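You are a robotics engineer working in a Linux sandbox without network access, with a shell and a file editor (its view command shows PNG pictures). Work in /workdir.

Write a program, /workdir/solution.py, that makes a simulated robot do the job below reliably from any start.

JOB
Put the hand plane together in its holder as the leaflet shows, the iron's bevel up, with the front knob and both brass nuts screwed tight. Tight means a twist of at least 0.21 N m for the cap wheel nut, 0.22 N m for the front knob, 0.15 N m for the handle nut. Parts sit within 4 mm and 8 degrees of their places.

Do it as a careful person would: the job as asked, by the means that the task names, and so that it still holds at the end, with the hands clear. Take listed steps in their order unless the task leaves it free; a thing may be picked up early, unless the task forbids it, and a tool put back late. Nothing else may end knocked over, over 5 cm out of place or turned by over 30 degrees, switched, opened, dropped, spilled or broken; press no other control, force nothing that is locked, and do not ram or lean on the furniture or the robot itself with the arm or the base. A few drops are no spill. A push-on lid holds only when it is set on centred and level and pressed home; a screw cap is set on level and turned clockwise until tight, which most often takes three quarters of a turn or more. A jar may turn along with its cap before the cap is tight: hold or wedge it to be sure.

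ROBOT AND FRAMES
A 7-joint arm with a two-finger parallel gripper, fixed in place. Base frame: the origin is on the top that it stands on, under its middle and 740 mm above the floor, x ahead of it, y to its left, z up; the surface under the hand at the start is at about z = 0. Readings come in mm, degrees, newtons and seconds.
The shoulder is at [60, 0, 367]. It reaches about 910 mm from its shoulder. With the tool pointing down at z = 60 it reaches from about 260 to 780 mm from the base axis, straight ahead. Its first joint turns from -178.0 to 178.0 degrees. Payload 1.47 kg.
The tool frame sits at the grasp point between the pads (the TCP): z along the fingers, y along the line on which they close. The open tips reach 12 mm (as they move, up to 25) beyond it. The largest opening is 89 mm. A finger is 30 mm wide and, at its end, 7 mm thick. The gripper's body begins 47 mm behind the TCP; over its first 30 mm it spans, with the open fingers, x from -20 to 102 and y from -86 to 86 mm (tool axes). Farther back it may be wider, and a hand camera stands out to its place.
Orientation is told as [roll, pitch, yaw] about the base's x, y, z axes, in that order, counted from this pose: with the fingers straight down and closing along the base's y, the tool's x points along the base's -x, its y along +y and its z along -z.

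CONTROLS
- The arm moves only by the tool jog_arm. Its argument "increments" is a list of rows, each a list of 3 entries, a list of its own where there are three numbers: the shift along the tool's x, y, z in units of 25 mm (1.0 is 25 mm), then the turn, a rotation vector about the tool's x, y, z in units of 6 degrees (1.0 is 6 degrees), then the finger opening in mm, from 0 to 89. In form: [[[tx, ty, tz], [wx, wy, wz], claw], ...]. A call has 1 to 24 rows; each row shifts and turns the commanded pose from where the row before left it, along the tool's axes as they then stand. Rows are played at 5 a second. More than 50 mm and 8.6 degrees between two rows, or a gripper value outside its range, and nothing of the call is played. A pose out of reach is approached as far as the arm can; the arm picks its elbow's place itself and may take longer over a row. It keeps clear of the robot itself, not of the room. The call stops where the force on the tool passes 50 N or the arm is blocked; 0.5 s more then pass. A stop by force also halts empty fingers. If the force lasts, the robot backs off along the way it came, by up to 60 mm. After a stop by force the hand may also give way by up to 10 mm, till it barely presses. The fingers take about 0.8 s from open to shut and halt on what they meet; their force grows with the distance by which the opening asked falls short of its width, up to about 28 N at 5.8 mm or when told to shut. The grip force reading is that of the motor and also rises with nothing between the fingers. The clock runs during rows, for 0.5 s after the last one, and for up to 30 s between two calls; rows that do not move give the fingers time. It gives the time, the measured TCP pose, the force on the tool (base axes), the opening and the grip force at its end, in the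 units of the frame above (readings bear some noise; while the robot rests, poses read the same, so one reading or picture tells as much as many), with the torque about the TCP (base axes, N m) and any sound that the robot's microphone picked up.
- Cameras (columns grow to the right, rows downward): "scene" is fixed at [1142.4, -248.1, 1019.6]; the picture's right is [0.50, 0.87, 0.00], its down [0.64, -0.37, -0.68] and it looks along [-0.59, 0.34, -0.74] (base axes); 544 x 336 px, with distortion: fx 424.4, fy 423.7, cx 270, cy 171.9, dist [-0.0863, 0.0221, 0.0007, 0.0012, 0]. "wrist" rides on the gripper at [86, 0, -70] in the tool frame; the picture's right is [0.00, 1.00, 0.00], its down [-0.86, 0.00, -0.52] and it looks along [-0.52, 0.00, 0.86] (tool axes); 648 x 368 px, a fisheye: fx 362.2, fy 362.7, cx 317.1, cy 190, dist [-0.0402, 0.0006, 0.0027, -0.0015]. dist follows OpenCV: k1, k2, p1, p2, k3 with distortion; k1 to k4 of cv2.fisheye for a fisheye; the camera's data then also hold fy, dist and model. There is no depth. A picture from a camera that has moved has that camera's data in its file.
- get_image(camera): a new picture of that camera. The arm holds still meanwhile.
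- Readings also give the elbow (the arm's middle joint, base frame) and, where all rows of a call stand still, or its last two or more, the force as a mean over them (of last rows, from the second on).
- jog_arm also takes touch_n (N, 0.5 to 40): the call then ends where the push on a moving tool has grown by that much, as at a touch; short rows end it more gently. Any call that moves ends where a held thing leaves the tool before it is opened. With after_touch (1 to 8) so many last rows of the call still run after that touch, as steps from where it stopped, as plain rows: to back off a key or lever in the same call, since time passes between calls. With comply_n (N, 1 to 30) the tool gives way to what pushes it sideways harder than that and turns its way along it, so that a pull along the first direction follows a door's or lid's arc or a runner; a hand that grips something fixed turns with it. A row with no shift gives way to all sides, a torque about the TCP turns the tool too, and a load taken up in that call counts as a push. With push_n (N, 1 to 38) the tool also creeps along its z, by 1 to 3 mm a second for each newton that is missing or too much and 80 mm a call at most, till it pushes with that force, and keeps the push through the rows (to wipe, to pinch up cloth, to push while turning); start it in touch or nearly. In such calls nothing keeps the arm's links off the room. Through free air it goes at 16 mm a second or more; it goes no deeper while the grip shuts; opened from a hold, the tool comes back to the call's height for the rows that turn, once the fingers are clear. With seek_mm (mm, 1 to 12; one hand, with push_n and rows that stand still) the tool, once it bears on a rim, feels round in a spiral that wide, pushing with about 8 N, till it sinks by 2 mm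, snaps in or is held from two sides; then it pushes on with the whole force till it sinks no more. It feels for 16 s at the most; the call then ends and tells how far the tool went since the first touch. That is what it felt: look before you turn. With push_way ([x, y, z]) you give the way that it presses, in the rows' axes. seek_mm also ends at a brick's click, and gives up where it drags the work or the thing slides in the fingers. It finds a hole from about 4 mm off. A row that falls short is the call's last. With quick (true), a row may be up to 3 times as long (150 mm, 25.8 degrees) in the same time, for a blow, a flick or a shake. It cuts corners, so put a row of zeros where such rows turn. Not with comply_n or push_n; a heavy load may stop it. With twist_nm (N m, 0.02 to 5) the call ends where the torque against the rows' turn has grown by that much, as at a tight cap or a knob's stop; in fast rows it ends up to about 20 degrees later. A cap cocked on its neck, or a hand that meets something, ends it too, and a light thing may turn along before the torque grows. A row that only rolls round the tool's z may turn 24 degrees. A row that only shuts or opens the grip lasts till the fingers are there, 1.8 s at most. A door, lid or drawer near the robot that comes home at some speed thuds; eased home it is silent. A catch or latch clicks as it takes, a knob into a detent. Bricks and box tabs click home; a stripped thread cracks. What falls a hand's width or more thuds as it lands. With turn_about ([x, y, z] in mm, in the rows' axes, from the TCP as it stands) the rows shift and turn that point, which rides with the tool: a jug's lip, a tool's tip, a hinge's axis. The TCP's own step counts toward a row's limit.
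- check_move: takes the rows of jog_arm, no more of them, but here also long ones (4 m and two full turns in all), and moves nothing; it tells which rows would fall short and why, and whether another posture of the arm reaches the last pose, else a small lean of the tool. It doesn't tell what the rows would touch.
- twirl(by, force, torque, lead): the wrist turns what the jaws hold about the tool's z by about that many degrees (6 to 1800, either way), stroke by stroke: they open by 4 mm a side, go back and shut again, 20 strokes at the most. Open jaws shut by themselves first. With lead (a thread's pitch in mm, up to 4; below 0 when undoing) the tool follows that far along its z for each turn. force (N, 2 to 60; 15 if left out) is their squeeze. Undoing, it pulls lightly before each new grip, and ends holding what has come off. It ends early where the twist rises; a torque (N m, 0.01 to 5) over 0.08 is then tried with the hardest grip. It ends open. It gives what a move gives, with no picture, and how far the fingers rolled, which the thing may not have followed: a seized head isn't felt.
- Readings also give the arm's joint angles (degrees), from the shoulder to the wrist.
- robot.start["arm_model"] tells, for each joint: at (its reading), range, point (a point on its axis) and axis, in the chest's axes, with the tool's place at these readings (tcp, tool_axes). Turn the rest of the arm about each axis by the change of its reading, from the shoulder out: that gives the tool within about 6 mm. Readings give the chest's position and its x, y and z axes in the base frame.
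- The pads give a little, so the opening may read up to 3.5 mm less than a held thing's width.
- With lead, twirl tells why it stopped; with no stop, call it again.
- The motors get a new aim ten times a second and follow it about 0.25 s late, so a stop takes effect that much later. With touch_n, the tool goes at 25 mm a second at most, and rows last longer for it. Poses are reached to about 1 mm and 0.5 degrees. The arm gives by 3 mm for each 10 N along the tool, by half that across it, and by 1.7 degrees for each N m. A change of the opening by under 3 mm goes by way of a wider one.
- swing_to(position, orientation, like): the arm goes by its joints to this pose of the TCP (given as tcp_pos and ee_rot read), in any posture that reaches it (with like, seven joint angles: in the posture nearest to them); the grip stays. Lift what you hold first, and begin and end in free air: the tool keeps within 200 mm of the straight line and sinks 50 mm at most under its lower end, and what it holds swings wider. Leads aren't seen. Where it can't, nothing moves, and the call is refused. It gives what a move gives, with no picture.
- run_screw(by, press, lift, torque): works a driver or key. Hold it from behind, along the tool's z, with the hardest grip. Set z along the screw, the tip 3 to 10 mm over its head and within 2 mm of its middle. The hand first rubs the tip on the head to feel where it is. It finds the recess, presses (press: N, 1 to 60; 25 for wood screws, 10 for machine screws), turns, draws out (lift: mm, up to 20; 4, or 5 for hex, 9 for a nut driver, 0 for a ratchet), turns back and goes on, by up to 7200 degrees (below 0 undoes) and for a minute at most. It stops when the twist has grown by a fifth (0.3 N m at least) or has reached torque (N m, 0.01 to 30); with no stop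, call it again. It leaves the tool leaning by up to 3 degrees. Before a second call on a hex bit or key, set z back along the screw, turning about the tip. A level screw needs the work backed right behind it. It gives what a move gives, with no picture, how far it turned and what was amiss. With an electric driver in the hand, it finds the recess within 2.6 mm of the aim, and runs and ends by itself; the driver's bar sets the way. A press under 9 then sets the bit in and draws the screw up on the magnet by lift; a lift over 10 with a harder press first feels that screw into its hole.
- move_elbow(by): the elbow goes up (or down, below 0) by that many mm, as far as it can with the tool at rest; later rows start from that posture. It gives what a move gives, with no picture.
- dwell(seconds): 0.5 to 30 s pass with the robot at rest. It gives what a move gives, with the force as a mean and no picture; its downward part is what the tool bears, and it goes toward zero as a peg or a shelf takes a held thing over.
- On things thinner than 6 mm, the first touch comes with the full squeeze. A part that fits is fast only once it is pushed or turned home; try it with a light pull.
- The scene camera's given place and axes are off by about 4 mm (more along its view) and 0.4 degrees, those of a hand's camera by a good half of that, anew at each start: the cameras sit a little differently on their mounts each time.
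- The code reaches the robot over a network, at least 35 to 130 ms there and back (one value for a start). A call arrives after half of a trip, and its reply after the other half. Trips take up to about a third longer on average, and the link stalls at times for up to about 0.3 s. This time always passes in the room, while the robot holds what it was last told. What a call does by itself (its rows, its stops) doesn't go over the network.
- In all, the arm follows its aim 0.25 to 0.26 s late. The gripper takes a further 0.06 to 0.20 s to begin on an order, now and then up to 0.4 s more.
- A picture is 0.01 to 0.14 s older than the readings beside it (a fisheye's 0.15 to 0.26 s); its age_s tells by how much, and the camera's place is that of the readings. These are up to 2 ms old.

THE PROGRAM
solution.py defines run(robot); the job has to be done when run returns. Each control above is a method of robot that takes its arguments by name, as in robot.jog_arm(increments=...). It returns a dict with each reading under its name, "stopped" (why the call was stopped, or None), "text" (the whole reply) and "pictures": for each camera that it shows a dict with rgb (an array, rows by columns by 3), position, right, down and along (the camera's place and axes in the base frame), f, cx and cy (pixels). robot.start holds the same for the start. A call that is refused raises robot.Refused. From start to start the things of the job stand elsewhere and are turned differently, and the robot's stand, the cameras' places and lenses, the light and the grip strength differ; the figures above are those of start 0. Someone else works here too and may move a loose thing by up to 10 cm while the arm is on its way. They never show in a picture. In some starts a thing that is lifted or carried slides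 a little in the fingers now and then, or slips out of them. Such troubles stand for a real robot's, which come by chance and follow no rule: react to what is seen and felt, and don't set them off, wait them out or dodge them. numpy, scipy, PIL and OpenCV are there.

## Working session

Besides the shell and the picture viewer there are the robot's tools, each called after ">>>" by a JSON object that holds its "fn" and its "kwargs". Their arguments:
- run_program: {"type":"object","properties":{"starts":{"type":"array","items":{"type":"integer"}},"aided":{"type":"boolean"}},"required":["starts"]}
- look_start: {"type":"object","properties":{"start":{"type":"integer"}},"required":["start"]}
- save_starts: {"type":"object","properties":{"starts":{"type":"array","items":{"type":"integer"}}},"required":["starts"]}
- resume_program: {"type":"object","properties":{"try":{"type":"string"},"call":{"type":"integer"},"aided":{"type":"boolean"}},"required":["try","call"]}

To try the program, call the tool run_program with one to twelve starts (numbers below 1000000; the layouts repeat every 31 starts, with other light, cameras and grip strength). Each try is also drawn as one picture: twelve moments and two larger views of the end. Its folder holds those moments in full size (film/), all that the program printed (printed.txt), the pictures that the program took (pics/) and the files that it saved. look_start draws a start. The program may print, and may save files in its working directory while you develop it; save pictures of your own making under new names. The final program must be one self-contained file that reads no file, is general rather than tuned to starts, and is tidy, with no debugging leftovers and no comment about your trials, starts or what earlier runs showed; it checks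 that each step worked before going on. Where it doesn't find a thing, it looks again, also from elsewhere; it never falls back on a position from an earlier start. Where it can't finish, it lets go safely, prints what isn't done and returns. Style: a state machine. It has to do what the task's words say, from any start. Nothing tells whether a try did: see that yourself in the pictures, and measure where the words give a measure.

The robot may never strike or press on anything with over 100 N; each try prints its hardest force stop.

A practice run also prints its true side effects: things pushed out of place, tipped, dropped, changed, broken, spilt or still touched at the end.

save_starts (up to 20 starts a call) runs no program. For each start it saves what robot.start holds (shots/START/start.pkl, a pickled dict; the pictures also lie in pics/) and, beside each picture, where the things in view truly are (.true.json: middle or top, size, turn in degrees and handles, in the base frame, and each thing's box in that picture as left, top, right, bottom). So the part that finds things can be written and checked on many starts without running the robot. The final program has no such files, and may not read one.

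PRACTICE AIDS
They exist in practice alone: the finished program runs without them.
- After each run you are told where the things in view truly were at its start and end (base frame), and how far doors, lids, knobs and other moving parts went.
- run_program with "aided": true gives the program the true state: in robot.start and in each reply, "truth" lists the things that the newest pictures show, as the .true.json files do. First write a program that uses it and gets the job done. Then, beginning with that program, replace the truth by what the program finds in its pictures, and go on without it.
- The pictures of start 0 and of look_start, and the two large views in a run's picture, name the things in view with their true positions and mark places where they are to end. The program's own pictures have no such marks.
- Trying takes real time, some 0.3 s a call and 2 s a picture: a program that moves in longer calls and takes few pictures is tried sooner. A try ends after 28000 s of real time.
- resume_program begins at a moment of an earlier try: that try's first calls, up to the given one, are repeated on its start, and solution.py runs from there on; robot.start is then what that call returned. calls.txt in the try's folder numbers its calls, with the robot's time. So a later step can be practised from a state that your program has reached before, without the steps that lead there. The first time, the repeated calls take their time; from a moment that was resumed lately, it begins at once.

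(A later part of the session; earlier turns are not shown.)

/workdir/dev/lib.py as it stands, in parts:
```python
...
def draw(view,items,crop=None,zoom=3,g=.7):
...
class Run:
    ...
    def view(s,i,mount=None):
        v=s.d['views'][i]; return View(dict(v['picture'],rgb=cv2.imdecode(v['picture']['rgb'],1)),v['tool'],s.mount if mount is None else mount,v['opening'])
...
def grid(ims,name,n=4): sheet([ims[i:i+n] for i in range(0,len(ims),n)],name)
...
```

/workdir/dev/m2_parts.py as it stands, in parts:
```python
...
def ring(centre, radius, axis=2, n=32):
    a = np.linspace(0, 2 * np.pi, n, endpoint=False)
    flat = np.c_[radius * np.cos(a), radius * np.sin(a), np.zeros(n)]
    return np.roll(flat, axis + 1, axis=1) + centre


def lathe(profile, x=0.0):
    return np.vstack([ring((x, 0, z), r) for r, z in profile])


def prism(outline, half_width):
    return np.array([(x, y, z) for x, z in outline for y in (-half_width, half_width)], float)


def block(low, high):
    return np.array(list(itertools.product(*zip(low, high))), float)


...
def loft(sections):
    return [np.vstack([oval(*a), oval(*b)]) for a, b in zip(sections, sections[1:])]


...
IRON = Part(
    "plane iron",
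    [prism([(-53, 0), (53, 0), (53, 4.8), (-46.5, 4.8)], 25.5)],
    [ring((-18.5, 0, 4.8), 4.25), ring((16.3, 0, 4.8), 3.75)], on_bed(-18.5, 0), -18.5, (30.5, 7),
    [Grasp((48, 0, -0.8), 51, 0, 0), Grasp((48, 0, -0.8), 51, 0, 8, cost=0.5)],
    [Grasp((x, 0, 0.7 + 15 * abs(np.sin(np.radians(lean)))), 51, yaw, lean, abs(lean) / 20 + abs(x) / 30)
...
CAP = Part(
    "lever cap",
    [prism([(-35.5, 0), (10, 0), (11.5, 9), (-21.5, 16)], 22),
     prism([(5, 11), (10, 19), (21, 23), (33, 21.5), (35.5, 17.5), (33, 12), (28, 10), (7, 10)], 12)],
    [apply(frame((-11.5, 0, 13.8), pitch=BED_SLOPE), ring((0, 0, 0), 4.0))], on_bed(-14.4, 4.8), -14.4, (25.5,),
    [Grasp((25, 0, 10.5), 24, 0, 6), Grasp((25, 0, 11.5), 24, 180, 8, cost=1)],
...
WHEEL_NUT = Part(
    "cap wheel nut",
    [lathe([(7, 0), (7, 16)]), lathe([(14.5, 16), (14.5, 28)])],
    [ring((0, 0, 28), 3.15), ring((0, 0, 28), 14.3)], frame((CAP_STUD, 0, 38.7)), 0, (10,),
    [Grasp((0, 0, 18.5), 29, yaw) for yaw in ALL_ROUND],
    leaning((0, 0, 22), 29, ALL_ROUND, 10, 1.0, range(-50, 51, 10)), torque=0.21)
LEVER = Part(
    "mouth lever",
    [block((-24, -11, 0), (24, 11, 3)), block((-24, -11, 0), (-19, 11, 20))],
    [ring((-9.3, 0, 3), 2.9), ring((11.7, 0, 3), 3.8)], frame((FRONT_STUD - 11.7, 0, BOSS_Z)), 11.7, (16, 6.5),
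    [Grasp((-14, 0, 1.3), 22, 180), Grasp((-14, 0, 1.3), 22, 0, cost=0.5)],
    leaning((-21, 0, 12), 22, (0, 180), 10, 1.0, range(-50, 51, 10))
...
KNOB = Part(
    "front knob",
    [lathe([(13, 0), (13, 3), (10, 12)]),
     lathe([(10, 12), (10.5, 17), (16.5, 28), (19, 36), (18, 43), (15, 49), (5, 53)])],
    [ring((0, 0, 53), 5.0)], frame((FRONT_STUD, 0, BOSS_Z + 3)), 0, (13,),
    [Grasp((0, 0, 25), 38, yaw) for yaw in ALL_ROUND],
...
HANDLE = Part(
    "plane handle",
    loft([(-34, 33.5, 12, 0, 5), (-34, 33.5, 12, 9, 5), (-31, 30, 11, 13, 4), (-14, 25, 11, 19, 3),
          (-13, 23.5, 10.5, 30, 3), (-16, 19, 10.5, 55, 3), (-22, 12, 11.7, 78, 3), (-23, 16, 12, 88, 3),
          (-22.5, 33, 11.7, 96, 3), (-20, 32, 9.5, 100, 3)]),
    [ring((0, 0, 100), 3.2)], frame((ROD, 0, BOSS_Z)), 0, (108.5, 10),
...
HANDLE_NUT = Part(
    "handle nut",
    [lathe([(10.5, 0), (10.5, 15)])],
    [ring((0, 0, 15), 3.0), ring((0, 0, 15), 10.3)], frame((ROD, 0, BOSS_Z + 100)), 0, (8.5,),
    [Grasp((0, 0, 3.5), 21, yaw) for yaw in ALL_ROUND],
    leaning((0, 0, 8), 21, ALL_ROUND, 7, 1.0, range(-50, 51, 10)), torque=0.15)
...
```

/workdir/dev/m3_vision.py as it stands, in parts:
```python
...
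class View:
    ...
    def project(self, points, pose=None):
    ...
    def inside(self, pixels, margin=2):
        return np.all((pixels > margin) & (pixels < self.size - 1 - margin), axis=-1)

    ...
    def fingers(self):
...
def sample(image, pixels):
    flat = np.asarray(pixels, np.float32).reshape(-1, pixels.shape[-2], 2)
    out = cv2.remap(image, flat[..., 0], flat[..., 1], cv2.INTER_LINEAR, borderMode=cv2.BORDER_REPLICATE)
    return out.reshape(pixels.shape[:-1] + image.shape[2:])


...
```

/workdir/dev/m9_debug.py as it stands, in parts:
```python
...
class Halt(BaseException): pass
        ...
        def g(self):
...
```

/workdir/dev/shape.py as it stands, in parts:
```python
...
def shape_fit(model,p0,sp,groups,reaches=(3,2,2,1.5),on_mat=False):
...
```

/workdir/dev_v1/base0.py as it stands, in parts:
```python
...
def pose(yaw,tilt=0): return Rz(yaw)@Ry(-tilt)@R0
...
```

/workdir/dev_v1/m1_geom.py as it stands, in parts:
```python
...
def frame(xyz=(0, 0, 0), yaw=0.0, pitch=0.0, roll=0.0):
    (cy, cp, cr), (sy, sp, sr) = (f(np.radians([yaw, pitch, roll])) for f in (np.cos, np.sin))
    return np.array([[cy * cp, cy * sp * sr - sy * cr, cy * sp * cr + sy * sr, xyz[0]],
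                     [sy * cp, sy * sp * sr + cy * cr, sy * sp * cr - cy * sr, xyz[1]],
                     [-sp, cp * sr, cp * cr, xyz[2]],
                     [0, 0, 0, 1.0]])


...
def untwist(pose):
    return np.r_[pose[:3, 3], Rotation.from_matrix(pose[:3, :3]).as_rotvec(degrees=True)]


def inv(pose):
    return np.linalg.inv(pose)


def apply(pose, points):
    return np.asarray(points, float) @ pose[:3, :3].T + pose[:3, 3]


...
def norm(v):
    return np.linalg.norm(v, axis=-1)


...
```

>>> {"fn": "run_program", "kwargs": {"starts": [18,23,30], "aided": true}}

```text
start 18: the program ran to its end; ended at 735 s after 519 calls; force stops 0; side effects: none; picture: runs/021_start18/film.png
truly, at the start (base frame, mm): depth adjuster middle [467.0, 88.0, 10.0], turned -106.0 degrees; plane iron middle [263.0, 162.0, 16.0], turned -1.0 degrees; lever cap middle [183.0, 390.0, 10.0], turned -28.0 degrees; mouth lever middle [333.0, 232.0, 10.0], turned -115.0 degrees; plane handle middle [448.0, 235.0, 50.0], turned -156.0 degrees; cap wheel nut middle [525.0, 256.0, 14.0], turned -3.0 degrees; front knob middle [611.0, 237.0, 27.0], turned 21.0 degrees; handle nut middle [667.0, 263.0, 8.0], turned 43.0 degrees; iron rest middle [264.0, 162.0, 7.0], turned -1.0 degrees
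truly, at the end (base frame, mm): depth adjuster middle [530.0, 350.0, 22.0], turned 0.0 degrees; plane iron middle [486.0, 349.0, 26.0], turned 0.0 degrees; lever cap middle [480.0, 351.0, 37.0], turned 0.0 degrees; mouth lever middle [383.0, 350.0, 28.0], turned 0.0 degrees; plane handle middle [607.0, 351.0, 68.0], turned 0.0 degrees; cap wheel nut middle [468.0, 350.0, 59.0], turned -18.0 degrees; front knob middle [395.0, 350.0, 53.0], turned -177.0 degrees; handle nut middle [606.0, 350.0, 131.0], turned 28.0 degrees; leaflet middle [571.0, 536.0, 133.0], turned -9.0 degrees; plane body middle [500.0, 350.0, 67.0], turned 0.0 degrees; iron rest middle [264.0, 162.0, 7.0], turned -1.0 degrees
uth-held [ 1.7 -0.1  0.4] yaw 0 tilt 1/0
   hold -0.25 0.00 match 0.97 width 24.20 gap 121.60
   rim 108.50 [ -0.56   0.08 104.3 ] [-0.4, -0.2, -0.2]
      truth-held [ 1.8 -0.  -0.3] yaw -0 tilt 0/0
   hold -0.25 0.00 match 0.96 width 24.20 gap 104.30
   probe plane handle x 1 -0.56:-0.4 -0.48:-1.4 -0.48:-1.9 -0.29:-3.0
   probe plane handle x -1 -0.42:-0.8 -0.36:-0.4 -0.36:-0.4 -1.06:-0.1 -1.06:-0.1 -1.86:-0.0 -2.34:0.6 -2.44:1.0 -2.44:0.9 -2.37:2.4
   probe plane handle y 1 -0.02:-0.0 -0.02:0.1 0.53:-0.5 0.58:-0.0 0.50:-1.4 0.50:-1.6 0.35:-2.5
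   probe plane handle y -1 0.28:-0.1 0.28:-0.1 -1.02:-0.0 -1.02:0.1 -1.02:-0.1 -1.02:0.1 -1.02:0.3 -1.02:-0.2 -1.34:2.0
   rim 10 [-1.1  -0.02  5.81] [0.2, 0.5, -0.4]
      truth-held [1.4 0.1 0.2] yaw -0 tilt 0/0
   hold -0.25 0.00 match 0.77 width 24.20 gap 5.81
   end [-0.9   0.43  0.01] [-3.6, -1.0, 2.2]
      truth-held [ 1.2  0.5 -0. ] yaw -0 tilt 0/0
   hold -0.25 0.00 match 0.83 width 24.20 gap 0.01
[455 t=637 v63] release plane handle
      truth plane handle [606.0, 351.0, 68.0] 0.0 0 [18.0, 118.0]
   seated [ 0.1   0.81 -0.1   0.12  0.15  0.8 ] 0.53
[458 t=641 v64] approach handle nut
   grasp True 0 0.00 [0.  0.  3.5]
      truth handle nut [667.0, 263.0, 8.0] 43.0 0 [0.0, 15.0]
   stock handle nut 0.63
   located [667.3  263.27] 0.00 0.51
[460 t=644 v65] pick handle nut
      truth handle nut [667.0, 263.0, 8.0] 43.0 0 [0.0, 15.0]
   located [667.17 263.43] 0.00 0.47
   gripped 20.90 27.80 [-0.2, 0.6, -0.2] [-0.13  0.67 -0.05  0.1   0.    0.  ]
      truth handle nut [667.0, 264.0, 8.0] 43.0 0 [0.0, 15.0]
   lifted 20.90 [-0.4, 0.04, -0.19]
[473 t=658 v67] carry handle nut
[475 t=668 v67] insert handle nut
      truth-held [ 0.3 -0.  -0.2] yaw 43 tilt 0/0
   hold 0.00 0.00 match 0.89 width 20.90 gap 19.70
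   rim 8.50 [-0.17  0.37  6.1 ] [-3.3, 0.5, 2.6]
      truth-held [ 0.1 -0.2 -0.6] yaw 43 tilt 0/0
   hold 2.00 0.50 match 0.97 width 20.90 gap 5.61
   probe handle nut x 1 -0.07:-3.0
   probe handle nut x -1 -0.07:-0.2 -0.02:0.7 -0.02:1.0 -0.02:1.0 -0.02:0.8 -0.02:0.7 0.03:5.5
   probe handle nut y 1 0.17:-0.2 0.17:-0.2 0.17:-1.4 0.17:-1.8 0.16:-3.0
   probe handle nut y -1 0.27:0.0 0.27:0.1 0.22:1.9 0.22:1.3 0.22:1.6 0.22:1.4 0.17:2.9
[508 t=708 v69] tighten handle nut
   turned 100.00
[516 t=727 v69] release handle nut
      truth handle nut [606.0, 350.0, 131.0] 28.0 0 [123.0, 138.0]
   seated [ 1.21  1.98  0.36 -0.11  0.02 -0.  ] 0.48
END calls 519 t 734.8 pictures 70 cpu 24
FITTED 8 troubles 0

start 23: the program ran to its end; ended at 696 s after 496 calls; force stops 0; side effects: none; picture: runs/021_start23/film.png
truly, at the start (base frame, mm): depth adjuster middle [450.0, 241.0, 10.0], turned -87.0 degrees; plane iron middle [699.0, 303.0, 16.0], turned -138.0 degrees; lever cap middle [782.0, 124.0, 10.0], turned -132.0 degrees; mouth lever middle [458.0, -236.0, 10.0], turned -105.0 degrees; plane handle middle [381.0, -328.0, 50.0], turned 121.0 degrees; cap wheel nut middle [547.0, 160.0, 14.0], turned -5.0 degrees; front knob middle [346.0, 74.0, 27.0], turned -21.0 degrees; handle nut middle [335.0, -70.0, 8.0], turned 123.0 degrees; plane body middle [566.0, 0.0, 67.0], turned -135.0 degrees; leaflet middle [756.0, -108.0, 133.0], turned -132.0 degrees
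truly, at the end (base frame, mm): depth adjuster middle [546.0, -20.0, 22.0], turned -135.0 degrees; plane iron middle [576.0, 10.0, 25.0], turned -135.0 degrees; lever cap middle [580.0, 15.0, 37.0], turned -135.0 degrees; mouth lever middle [649.0, 83.0, 28.0], turned -135.0 degrees; plane handle middle [491.0, -75.0, 68.0], turned -135.0 degrees; cap wheel nut middle [588.0, 23.0, 59.0], turned -37.0 degrees; front knob middle [640.0, 75.0, 53.0], turned 159.0 degrees; handle nut middle [491.0, -75.0, 131.0], turned 121.0 degrees; plane body middle [566.0, 0.0, 67.0], turned -135.0 degrees; leaflet middle [756.0, -108.0, 133.0], turned -132.0 degrees
.4 -0.1  0.2] yaw 0 tilt 0/0
   hold 0.00 0.00 match 0.89 width 24.20 gap 119.79
   rim 108.50 [  0.23  -0.42 105.19] [-0.3, -1.0, 0.0]
      truth-held [ 0.6 -0.3 -0.2] yaw 0 tilt 0/0
   hold 0.00 0.00 match 0.90 width 24.20 gap 105.19
   probe plane handle x 1 0.02:0.1 0.02:0.1 0.80:-0.3 0.80:-0.4 0.80:-0.1 1.42:-0.2 1.42:-0.5 1.42:-0.6 1.43:-1.8 1.43:-2.1
   probe plane handle x -1 0.08:0.2 -0.31:1.0 -0.31:1.4 -0.31:1.2 -0.31:1.2 -0.35:2.2
   probe plane handle y 1 -0.64:-0.2 -0.64:-0.3 0.21:-0.5 0.57:-0.3 0.96:-1.5 0.87:-1.7 0.87:-1.7 1.00:-2.7
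   probe plane handle y -1 -0.22:-0.5 -0.58:-0.5 -0.58:-0.2 -0.59:0.9 -0.94:1.5 -0.94:1.3 -1.02:1.5 -0.98:2.3
   rim 10 [ 0.18 -0.5   5.3 ] [0.5, -1.0, -0.4]
      truth-held [ 0.5 -0.4 -0.3] yaw 0 tilt 0/0
   hold 0.00 0.35 match 0.81 width 24.20 gap 4.95
   end [ 0.11 -0.15 -0.25] [-0.1, 0.2, 1.2]
      truth-held [ 0.2 -0.2  0.2] yaw 0 tilt 0/0
   hold 0.00 0.35 match 0.78 width 24.20 gap -0.25
[440 t=614 v62] release plane handle
      truth plane handle [491.0, -75.0, 68.0] -135.0 0 [18.0, 118.0]
   seated [-0.92  0.04  0.01  0.    0.62  0.2 ] 0.60
[443 t=617 v63] approach handle nut
   grasp True 210 0.00 [0.  0.  3.5]
      truth handle nut [335.0, -70.0, 8.0] 123.0 0 [0.0, 15.0]
   stock handle nut 0.69
   located [335.09 -70.23] 0.00 0.53
[446 t=621 v64] pick handle nut
      truth handle nut [335.0, -70.0, 8.0] 123.0 0 [0.0, 15.0]
   located [335.23 -70.37] 0.00 0.46
   gripped 20.90 28.40 [0.5, 0.5, 0.2] [-0.37  0.98 -0.35  0.1  -0.   -0.2 ]
      truth handle nut [336.0, -71.0, 8.0] 123.0 0 [0.0, 15.0]
   lifted 20.90 [-0.58, 0.17, -0.23]
[454 t=631 v66] carry handle nut
[456 t=637 v66] insert handle nut
      truth-held [-0.3  0.4 -0.1] yaw 122 tilt 0/0
   hold 2.75 0.50 match 0.93 width 20.90 gap 19.13
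   rim 8.50 [0.13 0.71 5.32] [-4.6, 1.4, 3.5]
      truth-held [-0.2  0.5  0.2] yaw 122 tilt 0/0
   hold 4.75 0.50 match 0.96 width 20.90 gap 5.34
   probe handle nut x 1 0.13:0.1 0.13:0.5 0.13:-0.7 0.15:-2.8
   probe handle nut x -1 0.13:1.0 0.13:1.0 0.06:0.9 0.06:0.9 0.06:0.7 0.06:1.1 -0.01:2.8
   probe handle nut y 1 0.66:2.2 0.68:0.1 0.75:0.1 0.83:0.1 0.83:0.5 0.83:0.1 0.97:-1.9 0.97:-1.9 1.04:-2.1
   probe handle nut y -1 0.98:3.1
[490 t=679 v68] tighten handle nut
   turned 100.00
[493 t=688 v68] release handle nut
      truth handle nut [491.0, -75.0, 131.0] 121.0 0 [123.0, 138.0]
   seated [ 0.54 -0.08  0.07  0.04  0.01  0.  ] 0.26
END calls 496 t 695.8 pictures 69 cpu 22
FITTED 8 troubles 0

start 30: the program ran to its end; ended at 820 s after 567 calls; force stops 0; side effects: none; picture: runs/021_start30/film.png
truly, at the start (base frame, mm): depth adjuster middle [417.0, 147.0, 10.0], turned 11.0 degrees; plane iron middle [112.0, 274.0, 16.0], turned 11.0 degrees; lever cap middle [231.0, 337.0, 10.0], turned -4.0 degrees; mouth lever middle [512.0, 117.0, 10.0], turned 25.0 degrees; plane handle middle [538.0, 230.0, 50.0], turned -167.0 degrees; cap wheel nut middle [286.0, 212.0, 14.0], turned 34.0 degrees; front knob middle [596.0, 130.0, 27.0], turned -28.0 degrees; handle nut middle [661.0, 314.0, 8.0], turned -115.0 degrees; plane body middle [450.0, 350.0, 67.0], turned 0.0 degrees; leaflet middle [453.0, 531.0, 133.0], turned 3.0 degrees; iron rest middle [113.0, 274.0, 7.0], turned 11.0 degrees
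truly, at the end (base frame, mm): depth adjuster middle [478.0, 350.0, 22.0], turned 0.0 degrees; plane iron middle [435.0, 350.0, 25.0], turned 0.0 degrees; lever cap middle [429.0, 351.0, 37.0], turned 0.0 degrees; mouth lever middle [333.0, 350.0, 28.0], turned 0.0 degrees; plane handle middle [556.0, 349.0, 68.0], turned 0.0 degrees; cap wheel nut middle [418.0, 350.0, 59.0], turned 18.0 degrees; front knob middle [345.0, 351.0, 53.0], turned 136.0 degrees; handle nut middle [556.0, 349.0, 131.0], turned -131.0 degrees; plane body middle [450.0, 350.0, 67.0], turned 0.0 degrees; leaflet middle [453.0, 531.0, 133.0], turned 3.0 degrees
ry plane handle
[463 t=668 v70] insert plane handle
      truth-held [ 0.2 -0.1 -0.2] yaw 0 tilt 0/0
   hold -0.50 0.00 match 0.97 width 24.20 gap 121.23
   rim 108.50 [ -0.95  -0.96 105.51] [0.0, 1.5, -1.5]
      truth-held [ 0.2  0.  -0.5] yaw 0 tilt 0/0
   hold -0.50 0.00 match 0.96 width 24.20 gap 105.51
   probe plane handle x 1 0.15:-0.3 0.15:-0.2 0.97:-1.1 1.01:-2.2
   probe plane handle x -1 1.15:-0.2 1.05:-0.1 1.15:-0.5 -0.35:-0.5 -0.35:-0.2 -0.91:0.9 -1.01:1.0 -1.01:0.6 -1.25:1.7 -1.81:1.7 -2.05:2.2
   probe plane handle y 1 0.35:-0.1 0.34:-0.3 0.34:-0.5 0.88:-0.9 0.72:-1.3 0.79:-0.6 0.86:-1.5 1.26:-2.2
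   probe plane handle y -1 -0.76:-0.3 -0.84:0.9 -0.78:1.3 -0.80:0.9 -0.80:0.4 -0.78:1.5 -0.78:1.9 -1.26:2.6
   rim 10 [-1.63 -0.46  5.09] [-0.2, 0.3, -0.5]
      truth-held [ 0.6  0.5 -0.1] yaw 0 tilt 0/0
   hold -0.50 0.00 match 0.80 width 24.20 gap 5.09
   end [-0.53 -0.36  0.39] [0.5, -1.0, 0.6]
      truth-held [ 0.5  0.4 -0.4] yaw 0 tilt 0/0
   hold -0.50 0.00 match 0.72 width 24.20 gap 0.39
[513 t=735 v74] release plane handle
      truth plane handle [556.0, 350.0, 68.0] 0.0 0 [18.0, 118.0]
   seated [ 0.47 -0.13 -0.13 -0.19 -0.11 -0.88] 0.58
[516 t=739 v75] approach handle nut
   grasp True 0 0.00 [0.  0.  3.5]
      truth handle nut [661.0, 314.0, 8.0] -115.0 0 [0.0, 15.0]
   stock handle nut 0.72
   located [661.2  313.43] 0.00 0.48
[518 t=742 v76] pick handle nut
      truth handle nut [661.0, 314.0, 8.0] -115.0 0 [0.0, 15.0]
   located [661.3  313.98] 0.00 0.49
   gripped 21.10 20.70 [0.0, -0.2, 0.9] [ 0.7   0.42  0.65  0.   -0.1   0.1 ]
      truth handle nut [661.0, 314.0, 8.0] -115.0 0 [0.0, 15.0]
   lifted 21.10 [-0.07, -0.18, -0.19]
[532 t=757 v78] carry handle nut
[534 t=767 v78] insert handle nut
      truth-held [-0.1 -0.4 -0.1] yaw -115 tilt 0/0
   hold 1.50 0.00 match 0.93 width 21.10 gap 20.58
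   rim 8.50 [-0.23 -0.23  5.81] [-0.2, 0.8, 3.6]
      truth-held [ 0.1  0.2 -0.3] yaw -115 tilt 0/0
   hold 4.50 0.35 match 0.93 width 21.10 gap 5.43
   probe handle nut x 1 -0.23:1.3 -0.23:1.6 -0.13:-0.4 -0.18:-2.6
   probe handle nut x -1 -0.18:1.4 -0.13:1.2 -0.18:3.2
   probe handle nut y 1 -0.73:-2.4
   probe handle nut y -1 -0.68:-1.1 -0.73:1.0 -0.73:1.7 -0.88:2.8
[560 t=797 v80] tighten handle nut
   turned 100.00
[564 t=812 v80] release handle nut
      truth handle nut [556.0, 349.0, 131.0] -131.0 0 [123.0, 138.0]
   seated [ 1.37  1.5   0.26 -0.07  0.09  0.  ] 0.83
END calls 567 t 820.3 pictures 81 cpu 28
FITTED 8 troubles 1
```

```bash
cd /workdir
cat > dev/rep.sh <<'E'
#!/bin/bash
# rep.sh RUN : one-line-per-event digest
for d in /workdir/runs/$(printf %03d $1)_start*; do echo "== $(basename $d)"; grep -h "$2" $d/printed.txt | cut -c1-${3:-130}; done
E
chmod +x dev/rep.sh; dev/rep.sh 21 "TROUBLE\|\] insert\|   rim\|   end\|seated" 90 | sed 's/\[[0-9]* t=[0-9]* v[0-9]*\] insert /> /' | tr '\n' ' ' | sed 's/> /\n/g; s/== /\n==/g; s/  */ /g'
```

```text
==021_start18 
depth adjuster rim 15.50 [ 0.18 -0.11 11.37] [-0.1, -0.4, -0.5] rim 12 [0.27 0.85 7.93] [0.1, 0.1, -0.3] end [ 0.87 -0.05 0.73] [0.2, -1.1, -1.5] seated [ 0.03 0.19 -0.12 -0.01 0.15 -0.08] 0.47 
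plane iron rim 30.50 [-0.05 0.21 25.74] [-0.5, -0.3, -0.9] rim 7 [ 0.65 -1.19 2.14] [-0.3, 0.2, -1.6] end [ 0.99 -0.85 0.34] [0.4, 0.1, 0.6] seated [ 0.76 -0.76 -0.22 -0. 0.16 0.05] 0.81 
lever cap rim 25.50 [-0.4 -0.4 22.47] [-0.2, -0.1, -1.8] end [-0.52 0.4 1.31] [-0.3, 1.0, -0.6] seated [-0.23 0.52 -0.35 -0.06 0.03 -0.16] 0.60 
cap wheel nut rim 10 [-0.5 -0.47 6.7 ] [-1.6, -2.6, 4.1] seated [ 1.45 1.82 0.85 0.02 -0.15 -0. ] 0.74 
mouth lever rim 16 [ 0.31 0.21 12.63] [-0.3, -0.3, -0.8] rim 6.50 [-0.09 0.01 2.73] [0.8, 0.8, -0.4] end [-0.39 -0.08 0.37] [0.7, -0.8, 1.2] seated [-0.27 -0.37 -0.2 -0.03 -0.03 0.34] 0.66 
front knob rim 13 [-0.07 0.49 8.3 ] [-0.1, -0.4, -0.3] end [-0.37 0.4 6. ] [-1.1, -3.3, 0.7] seated [ 0.2 1.11 0.17 -0.13 0. -0. ] 0.29 
plane handle rim 108.50 [ -0.56 0.08 104.3 ] [-0.4, -0.2, -0.2] rim 10 [-1.1 -0.02 5.81] [0.2, 0.5, -0.4] end [-0.9 0.43 0.01] [-3.6, -1.0, 2.2] seated [ 0.1 0.81 -0.1 0.12 0.15 0.8 ] 0.53 
handle nut rim 8.50 [-0.17 0.37 6.1 ] [-3.3, 0.5, 2.6] seated [ 1.21 1.98 0.36 -0.11 0.02 -0. ] 0.48 
==021_start23 
depth adjuster rim 15.50 [ 0.4 0.16 10.98] [-1.2, 0.1, -0.8] rim 12 [ 0.55 -0.07 7.23] [0.0, -0.1, 0.5] end [0.18 0.38 0.15] [-0.4, 0.0, 2.1] seated [-0.06 0.01 -0.34 -0. 0.44 0.84] 0.56 
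plane iron rim 30.50 [-1.1 -0.11 26.06] [0.1, 0.1, -1.8] rim 7 [-0.6 -0.04 1.96] [-0.1, -0.1, -2.6] end [-0.73 0.18 0.37] [1.1, 0.6, 0.6] seated [-0.43 0.17 -0.3 0.1 -0.13 -0.02] 0.78 
lever cap rim 25.50 [-0.54 -0.93 20.84] [-0.3, -0.3, -1.5] end [-0.19 0.32 0.6 ] [-1.0, -2.3, 0.5] seated [-0.4 0.19 -0.13 0.09 0.04 -0.35] 0.74 
cap wheel nut rim 10 [ 0.48 -0.29 6.8 ] [-1.5, 1.1, 1.1] seated [ 2.81 -0.6 1.13 -0.05 -0.11 0. ] 0.89 
mouth lever rim 16 [-0.21 0.04 12.08] [-0.3, 0.1, -0.1] rim 6.50 [ 0.07 -0.24 2.75] [-0.2, -0.4, -0.5] end [0.3 0.97 1.51] [0.2, -1.2, 1.2] seated [-0.13 0.53 0.04 0.02 0.04 0.24] 0.70 
front knob rim 13 [0.32 0.69 8. ] [1.3, -0.1, -0.2] end [0.18 0.03 5.7 ] [-0.6, 0.6, 1.4] seated [ 0.58 -0.69 0.14 0.05 0.14 0. ] 0.24 
plane handle rim 108.50 [ 0.23 -0.42 105.19] [-0.3, -1.0, 0.0] rim 10 [ 0.18 -0.5 5.3 ] [0.5, -1.0, -0.4] end [ 0.11 -0.15 -0.25] [-0.1, 0.2, 1.2] seated [-0.92 0.04 0.01 0. 0.62 0.2 ] 0.60 
handle nut rim 8.50 [0.13 0.71 5.32] [-4.6, 1.4, 3.5] seated [ 0.54 -0.08 0.07 0.04 0.01 0. ] 0.26 
==021_start30 TROUBLE it does not lie where it was seen 
depth adjuster rim 15.50 [ 0.55 -0.28 12.97] [0.1, -0.1, -1.3] rim 12 [ 0.95 -0.18 8.58] [-0.1, 0.0, -1.4] end [1.15 0.62 1.08] [0.0, -0.4, 0.0] seated [ 0.71 0.54 -0.23 -0.04 0.31 0.49] 0.57 
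plane iron rim 30.50 [-0.88 -0.21 25.58] [0.0, 0.6, -2.3] rim 7 [ 0.23 -0.83 1.08] [1.6, -0.9, -2.3] end [ 0.09 -0.43 -0.13] [2.8, -0.8, 0.2] seated [-0.12 -0.24 -0.16 0.06 -0.32 -0.17] 0.88 
lever cap rim 25.50 [-0.91 0.77 21.07] [0.6, 0.3, -2.2] end [-0.31 0.57 0.47] [1.4, -0.2, -0.8] seated [ 0.25 0.74 -0.22 0.21 0.03 -0.33] 0.50 
cap wheel nut rim 10 [-0.43 -0.17 6.42] [2.3, -0.7, -1.6] seated [ 1.7 1.54 0.63 0.12 -0.04 -0. ] 0.66 
mouth lever rim 16 [-0.26 -0.82 12. ] [0.5, 1.0, -0.2] rim 6.50 [-0.25 -0.81 3.56] [0.4, 2.1, -0.1] rim 16 [ 0.12 0.88 14.01] [-2.0, -1.3, 6.4] rim 16 [-1.07 -0.56 11.22] [0.0, -0.7, -0.4] rim 6.50 [-0.67 0.04 1.02] [0.0, 0.5, -0.2] end [-0.77 -0.56 0.12] [-0.7, 0.9, -0.7] seated [-0.5 -1.39 -0.01 0.04 0.05 -0.28] 0.67 
front knob rim 13 [-0.35 1.29 10.7 ] [-1.1, -0.3, 0.8] end [-0.95 1.09 6.2 ] [-0.9, -1.9, -0.8] seated [ 0.21 1.25 0.11 -0.17 -0.05 -0. ] 0.25 
plane handle rim 108.50 [ -0.95 -0.96 105.51] [0.0, 1.5, -1.5] rim 10 [-1.63 -0.46 5.09] [-0.2, 0.3, -0.5] end [-0.53 -0.36 0.39] [0.5, -1.0, 0.6] seated [ 0.47 -0.13 -0.13 -0.19 -0.11 -0.88] 0.58 
handle nut rim 8.50 [-0.23 -0.23 5.81] [-0.2, 0.8, 3.6] seated [ 1.37 1.5 0.26 -0.07 0.09 0. ] 0.83 
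```

```bash
cd /workdir; for p in "depth adjuster" "plane iron" "lever cap" "cap wheel nut" "mouth lever" "front knob"; do echo $p; for s in 18 23 30; do grep "probe $p" runs/021_start$s/printed.txt | sed "s/.*probe $p //" | awk '{printf "%s%s: ", $1,$2; for(i=(NF>5?NF-2:3);i<=NF;i++) printf "%s ", $i; printf "| "}'; echo; done; done
```

```text
depth adjuster
x1: 1.28:-1.4 1.28:-1.6 1.28:-2.5 | x-1: -0.47:-0.6 -0.67:1.4 -0.62:2.1 | y1: 0.80:-1.9 0.80:-2.0 0.80:-2.2 | y-1: -0.30:1.4 -0.40:1.9 -0.40:2.3 | 
x1: 1.72:-0.4 1.89:-0.7 2.03:-2.4 | x-1: -0.26:0.5 -0.26:0.2 -0.35:2.3 | y1: 0.23:-0.0 0.23:-0.0 0.37:-2.2 | y-1: -0.12:0.0 -0.61:0.9 -0.61:2.0 | 
x1: 1.65:-0.5 1.65:-0.5 1.70:-2.5 | x-1: -0.25:-0.0 -0.60:1.7 -0.70:3.0 | y1: 0.52:-0.1 0.52:-0.3 0.61:-2.6 | y-1: -0.28:-0.3 -0.40:1.8 -0.50:2.4 | 
plane iron
x1: 1.59:-0.9 1.69:-1.8 1.63:-2.8 | x-1: -1.25:0.5 -1.48:1.6 -1.42:3.5 | y1: 0.51:0.2 0.96:-1.2 0.96:-2.3 | y-1: -1.25:0.3 -1.25:0.5 -1.26:2.3 | 
x1: 1.46:-1.0 1.53:-1.4 1.48:-2.4 | x-1: -1.17:0.3 -1.17:0.1 -1.32:2.3 | y1: 1.44:-1.0 1.44:-1.2 1.19:-2.0 | y-1: -1.06:1.3 -1.20:2.0 -1.20:2.1 | 
x1: 2.37:0.4 2.47:0.1 2.51:-2.1 | x-1: -0.63:0.1 -0.76:1.1 -0.76:2.0 | y1: 0.58:-0.2 1.58:-0.3 1.53:-2.0 | y-1: -1.02:-0.2 -1.12:1.5 -1.18:3.0 | 
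lever cap
x1: 0.80:-0.3 0.85:-2.0 0.85:-3.0 | x-1: -0.82:1.3 -0.82:1.2 -0.77:2.1 | y1: 0.40:-0.2 0.97:-1.7 0.90:-2.0 | y-1: -0.60:-0.3 -0.70:1.2 -0.80:2.1 | 
x1: 1.16:-0.4 1.16:-0.9 1.15:-2.5 | x-1: -0.54:0.3 -0.60:1.0 -0.46:3.4 | y1: 0.41:0.0 0.98:-0.9 1.07:-2.6 | y-1: -0.94:0.3 -0.94:0.0 -0.90:2.3 | 
x1: -0.01:-0.1 -0.06:-2.0 -0.01:-3.8 | x-1: -1.71:0.3 -1.76:1.8 -1.86:2.7 | y1: -0.03:0.1 0.80:-0.7 0.87:-2.3 | y-1: -1.07:0.6 -1.07:0.8 -0.88:2.3 | 
cap wheel nut
x1: -0.47:-1.3 -0.48:-1.7 -0.45:-3.4 | x-1: -0.47:0.9 -0.50:4.1 | y1: -0.42:-1.1 -0.32:-0.8 -0.40:-2.9 | y-1: -0.34:2.3 | 
x1: 0.63:-0.3 0.63:-0.4 0.55:-2.7 | x-1: 0.56:-0.2 0.49:1.1 0.56:2.8 | y1: -0.09:-1.2 -0.09:-1.1 -0.09:-2.6 | y-1: -0.01:0.3 -0.01:0.5 0.06:2.4 | 
x1: -0.43:0.6 -0.43:-0.9 -0.50:-2.2 | x-1: -1.08:1.5 -1.01:1.7 -1.01:1.9 | y1: -0.66:0.2 -0.61:-1.6 -0.51:-2.5 | y-1: -1.16:0.7 -1.16:1.0 -1.31:2.6 | 
mouth lever
x1: 1.17:-0.7 1.27:-2.0 1.27:-2.7 | x-1: -0.39:0.5 -0.64:1.5 -0.64:2.3 | y1: 0.81:-0.1 0.81:-0.1 0.87:-2.4 | y-1: -0.94:0.8 -0.94:1.3 -0.90:2.1 | 
x1: 1.51:-1.2 1.58:-1.5 1.39:-2.9 | x-1: 0.36:0.1 -0.09:1.0 -0.09:2.2 | y1: 0.68:-0.0 1.08:-1.0 1.04:-2.2 | y-1: -0.24:0.1 -0.57:2.0 -0.64:2.5 | 
x1: -0.07:-0.2 -0.01:-2.5 | x-1: -1.42:-0.3 -1.92:1.3 -1.92:2.0 | y1: 1.04:-1.2 1.04:-1.4 1.15:-3.6 | y-1: -0.87:0.6 -0.83:1.2 -0.84:2.2 | 
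front knob
x1: -0.07:-0.2 0.54:-0.7 0.86:-2.4 | x-1: -0.29:0.4 -0.29:0.7 -0.61:2.2 | y1: 0.99:0.0 0.92:-1.4 0.92:-2.3 | y-1: 0.48:0.6 0.26:1.9 0.06:2.2 | 
x1: 0.25:0.1 0.25:0.2 0.65:-2.1 | x-1: -0.28:1.7 -0.28:2.0 -0.35:2.0 | y1: 1.24:-0.2 1.57:-1.6 1.72:-2.2 | y-1: 0.42:0.0 0.21:2.2 | 
x1: 0.06:-1.1 0.47:-1.8 0.57:-2.3 | x-1: -1.58:1.6 -1.58:1.9 -1.78:2.1 | y1: 3.89:0.3 4.11:-1.4 5.19:-1.0 | y-1: 1.97:1.0 1.36:1.9 0.86:2.7 | 
```

```bash
cd /workdir/dev; cat > fit3.py <<'E'
from shape import *
def groups_for(part,runs,near=260):
    G=[]
    for n in runs:
        r=Run(n); vs=[]; T=None
        for i,v in enumerate(r.d['views']):
            t=v['truth'].get(part.name)
            if t is None: continue
            if T is None: T=t; pose=frame((*T['centre'][:2],14 if part is IRON else 0),0 if part.round else T['yaw'])
            if norm(np.array(t['centre'])-T['centre'])>.5 or (v['state']=='pick '+part.name and v['opening']<part.grasps[0].width+5): break
            px=None
            P=v['tool']@r.mount
            if norm(P[:3,3]-pose[:3,3])>near: continue
            V=r.view(i); px=V.project(apply(pose,part.cloud))
            if V.inside(px).mean()>.8 and sample(V.fingers(),px).mean()<.15: vs.append(V)
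        if len(vs)>=2: G.append((vs[-6:],pose,np.array([.3,.3,0,0,0,0 if part.round else .35])))
    return G
def knob(p):
    return [lathe([(p[0],0),(p[0],p[1]),(p[2],9),(p[3],13)]),lathe([(p[3],13),(p[4],17)]),lathe([(p[4],17),(p[5],22)]),lathe([(p[5],22),(p[6],28),(p[7],33),(p[8],38),(p[9],43),(p[10],47),(p[11],50.5),(p[12],p[13])])],[ring((0,0,p[13]),p[12])]
def hnut(p):
    r,h,c,hr=p
    return [lathe([(r,0),(r,h-c),(r-c,h)])],[ring((0,0,h),hr),ring((0,0,h),r-c)]
def wheel(p):
    nr,z0,r,h,hr,c=p
    return [lathe([(nr,0),(nr,z0)]),lathe([(r,z0),(r,h-c),(r-c,h)])],[ring((0,0,h),hr),ring((0,0,h),r-c)]
if __name__=='__main__':
  runs=['21.18','21.23','21.30','19.23','19.4','19.0']
  ims=[]
  for part,m,p0,sp in ((KNOB,knob,[13,3,11,10,10.5,13,16.5,18.5,19,18,16,12,5,53],[1]*14),(HANDLE_NUT,hnut,[10.5,15,.3,3],[.5,.5,.3,.5]),(WHEEL_NUT,wheel,[7,16,14.8,28,3.1,.3],[1,1,.5,.5,.5,.3])):
    G=groups_for(part,runs); print(part.name,[len(g[0]) for g in G])
    p,poses=shape_fit(m,p0,sp,G,reaches=(3,2,2,2))
    print(np.array([untwist(inv(g[1])@q)[:2] for g,q in zip(G,poses)]).ravel())
    L=[(v,q) for g,q in zip(G,poses) for v in g[0]]
    ims+=[draw(v,[(*m(p),q,(0,255,0))],crop=320,zoom=3 if part is KNOB else 4) for v,q in L[::max(1,len(L)//6)][:6]]
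  grid(ims,'o',6)
E
python3 fit3.py
```

```text
front knob [6, 2, 2, 2]
params [12.88  3.42 10.67  9.52 10.13 13.37 17.11 18.45 19.01 18.2  16.49 14.11  4.88 53.15] share 0.92
   sd  [0.08 0.77 0.34 0.31 0.27 0.18 0.14 0.12 0.09 0.12 0.11 0.15 0.07 0.11]
[ 0.71 -0.1  -0.41  0.3  -0.08 -0.31 -0.13  0.39]
handle nut [6, 6, 4]
params [10.15 14.32  0.46  3.17] share 0.85
   sd  [0.05 0.08 0.06 0.07]
[ 0.08  0.12  0.45 -0.03 -0.03 -0.01]
cap wheel nut [6, 6, 6, 6, 6, 6]
params [ 6.7  17.39 14.52 27.82  3.06  0.31] share 0.93
   sd  [0.06 0.11 0.05 0.04 0.06 0.06]
[ 0.04  0.52 -0.15 -0.37  0.06  0.37 -0.12 -0.21  0.17  0.12 -0.31  0.35]
(969, 1938, 3)
```

View /workdir/pics/o.png

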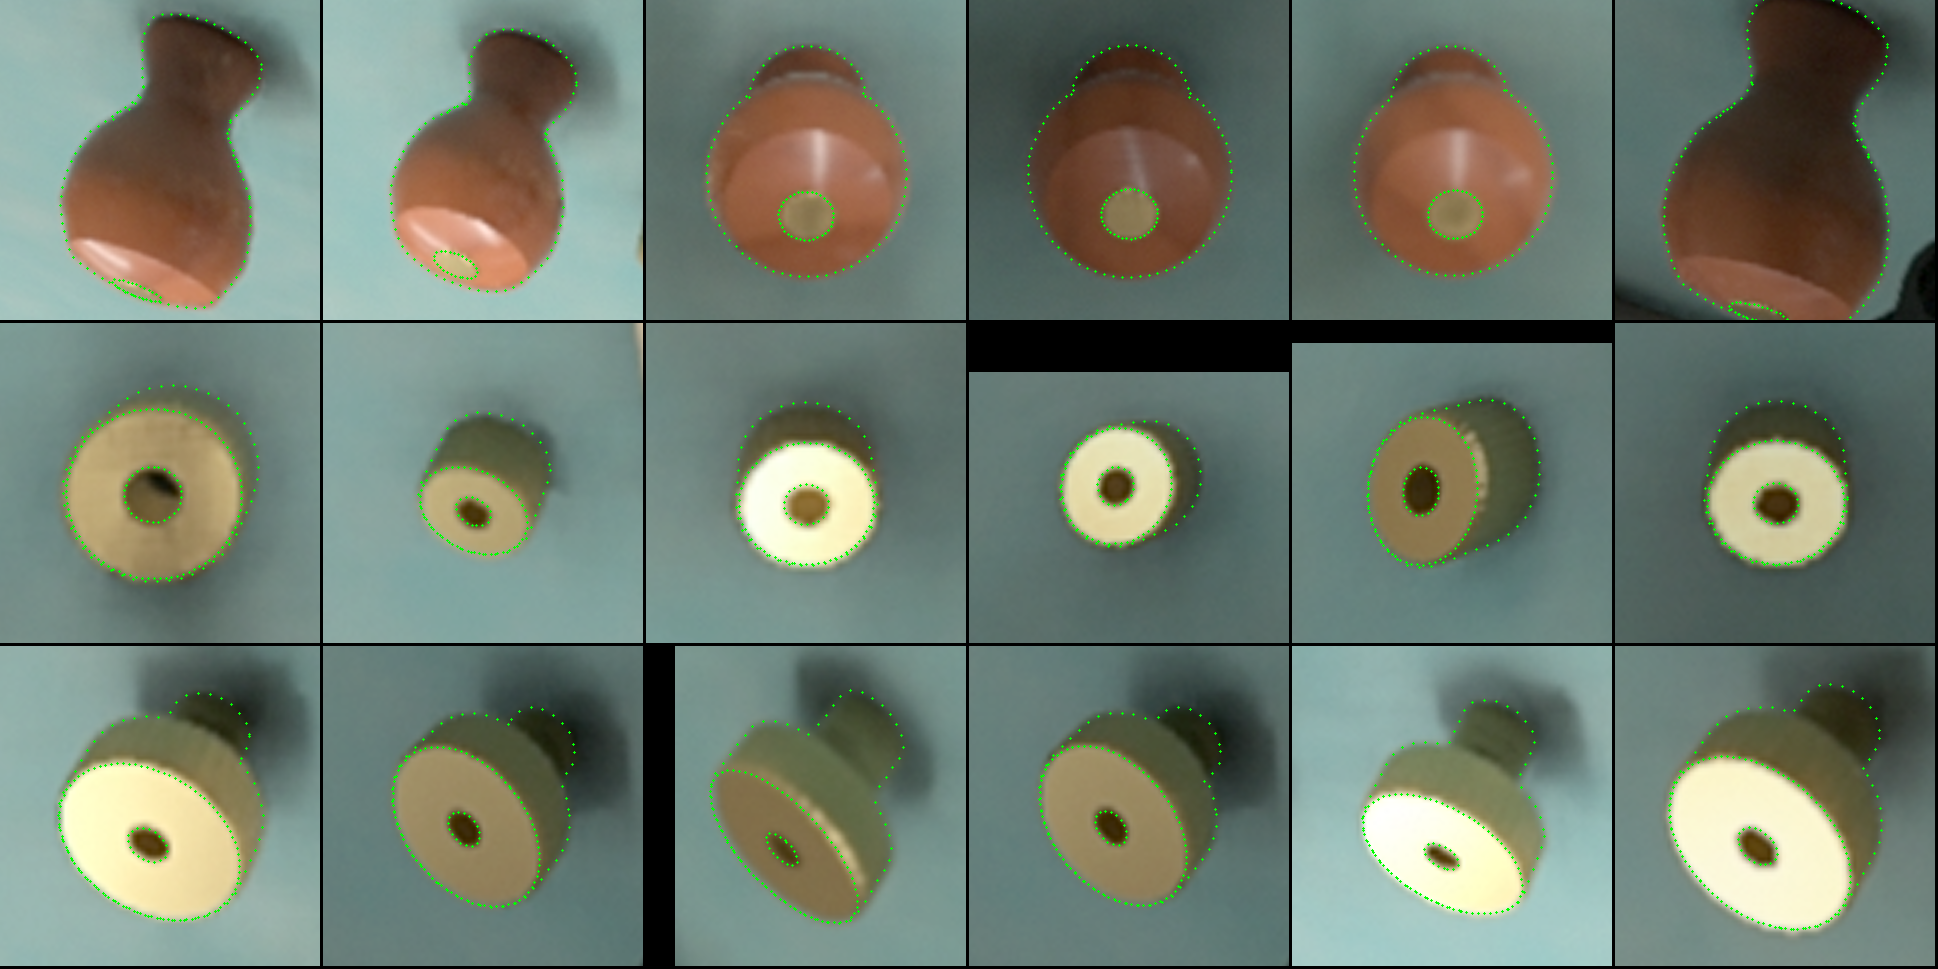

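```bash
cd /workdir/dev; cat > fit4.py <<'E'
from fit3 import *
Z=[0,9,13,19,30,43,55,67,78,88,93,97,100]
H0=[(-34,33.5,12),(-34,33.5,12),(-31,30,11),(-14,25,11),(-13,23.5,10.5),(-14,21.5,10.5),(-16,19,10.5),(-19,15.5,11),(-22,12,11.7),(-23,16,12),(-23,27,12),(-22.5,33,11.7),(-20,32,9.5)]
PW=[5,5,4,3,3,3,3,3,3,3,3,3,3]
def handle(p):
    return loft([(*p[3*i:3*i+3],z,w) for i,(z,w) in enumerate(zip(Z,PW))]),[ring((0,0,p[-2]),p[-1])]
def cap(p):
    a,b,cx,cz,dx,dz,w,tw,hx,hz,hr=p[:11]; t=p[11:].reshape(-1,2)
    return [prism([(a,0),(b,0),(cx,cz),(dx,dz)],w),prism(list(t)+[(7,10)],tw)],[apply(frame((hx,0,hz),pitch=12),ring((0,0,0),hr))]
def lever(p):
    a,b,w,t,c,h,x1,r1,x2,r2=p
    return [block((a,-w,0),(b,w,t)),block((a,-w,0),(c,w,h))],[ring((x1,0,t),r1),ring((x2,0,t),r2)]
if __name__=='__main__':
  runs=['21.18','21.23','21.30','19.23','19.4','19.0']
  ims=[]
  for part,m,p0,sp in ((HANDLE,handle,list(np.ravel(H0))+[100,3.2],[1.5,1.5,.7]*13+[.2,.5]),(CAP,cap,[-35.5,10,11.5,9,-21.5,16,22,12,-11.5,13.8,4,5,11,10,19,21,23,33,21.5,35.5,17.5,33,12,28,10],[1]*25),(LEVER,lever,[-24,24,11,3,-19,20,-9.3,2.9,11.7,3.8],[.5,.5,.3,.3,1,.5,.5,.3,.5,.3])):
    G=groups_for(part,runs,300); print(part.name,[len(g[0]) for g in G])
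    p,poses=shape_fit(m,p0,sp,G,reaches=(4,3,2,2))
    print(np.array([untwist(inv(g[1])@q)[[0,1,5]] for g,q in zip(G,poses)]).ravel())
    L=[(v,q) for g,q in zip(G,poses) for v in g[0]]
    k=8 if part is HANDLE else 4
    ims+=[draw(v,[(*m(p),q,(0,255,0))],crop=460,zoom=3) for v,q in L[::max(1,len(L)//k)][:k]]
  grid(ims,'o',4)
E
python3 fit4.py
```

```text
plane handle [6, 2, 6, 6]
params [-33.67  33.67  11.77 -33.93  33.35  11.88 -29.55  28.77  11.07 -13.3   25.29  11.75 -13.34  24.03  11.52 -14.6   21.71  11.83 -17.65  18.84  11.78 -20.87  15.29  11.79 -23.2   13.19  11.92 -23.94
  18.17  11.79 -23.12  27.7   11.72 -22.09  33.99  11.45 -18.21  32.32   9.23  99.85   3.41] share 0.82
   sd  [0.2  0.23 0.09 0.17 0.19 0.06 0.41 0.57 0.24 0.65 0.39 0.12 0.33 0.24 0.18 0.26 0.22 0.13 0.23 0.21 0.13 0.21 0.23 0.11 0.2  0.41 0.08 0.17 0.76 0.07 0.21 0.73 0.05 0.21 0.15 0.04 0.46 0.28 0.16
 0.12 0.09]
[-0.21 -0.24  0.02 -0.01 -0.08  0.27  0.16  0.28  0.03 -0.2  -0.3  -0.2 ]
lever cap [3, 4, 5, 4, 2, 6]
params [-36.44   9.16  11.45   9.12 -22.37  16.28  21.78  11.59 -11.55  13.89   3.84   5.23  10.85  10.27  18.71  21.02  22.74  33.85  20.99  36.51  17.06  32.62  12.51  27.86  10.41] share 0.91
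   sd  [0.13 0.28 0.17 0.24 0.36 0.24 0.04 0.05 0.14 0.17 0.05 0.92 0.97 0.73 0.58 0.85 0.41 0.5  0.46 0.19 0.27 0.82 0.73 0.95 0.38]
[ 0.33 -0.26  0.28 -0.26  0.3   0.03 -0.22 -0.43 -0.52 -0.35  0.2   0.18  0.5   0.11 -0.08 -0.06 -0.28  0.02]
mouth lever [4, 3, 3, 3, 6]
params [-23.81  23.21  10.77   2.62 -18.44  19.21  -9.01   2.82  11.97   3.69] share 0.87
   sd  [0.15 0.14 0.04 0.1  0.21 0.16 0.16 0.08 0.15 0.06]
[ 0.51 -0.07  0.1   0.02  0.18 -0.05 -0.03  0.53  0.09 -0.16  0.45 -0.03 -0.31  0.55 -0.19]
(1852, 1852, 3)
```

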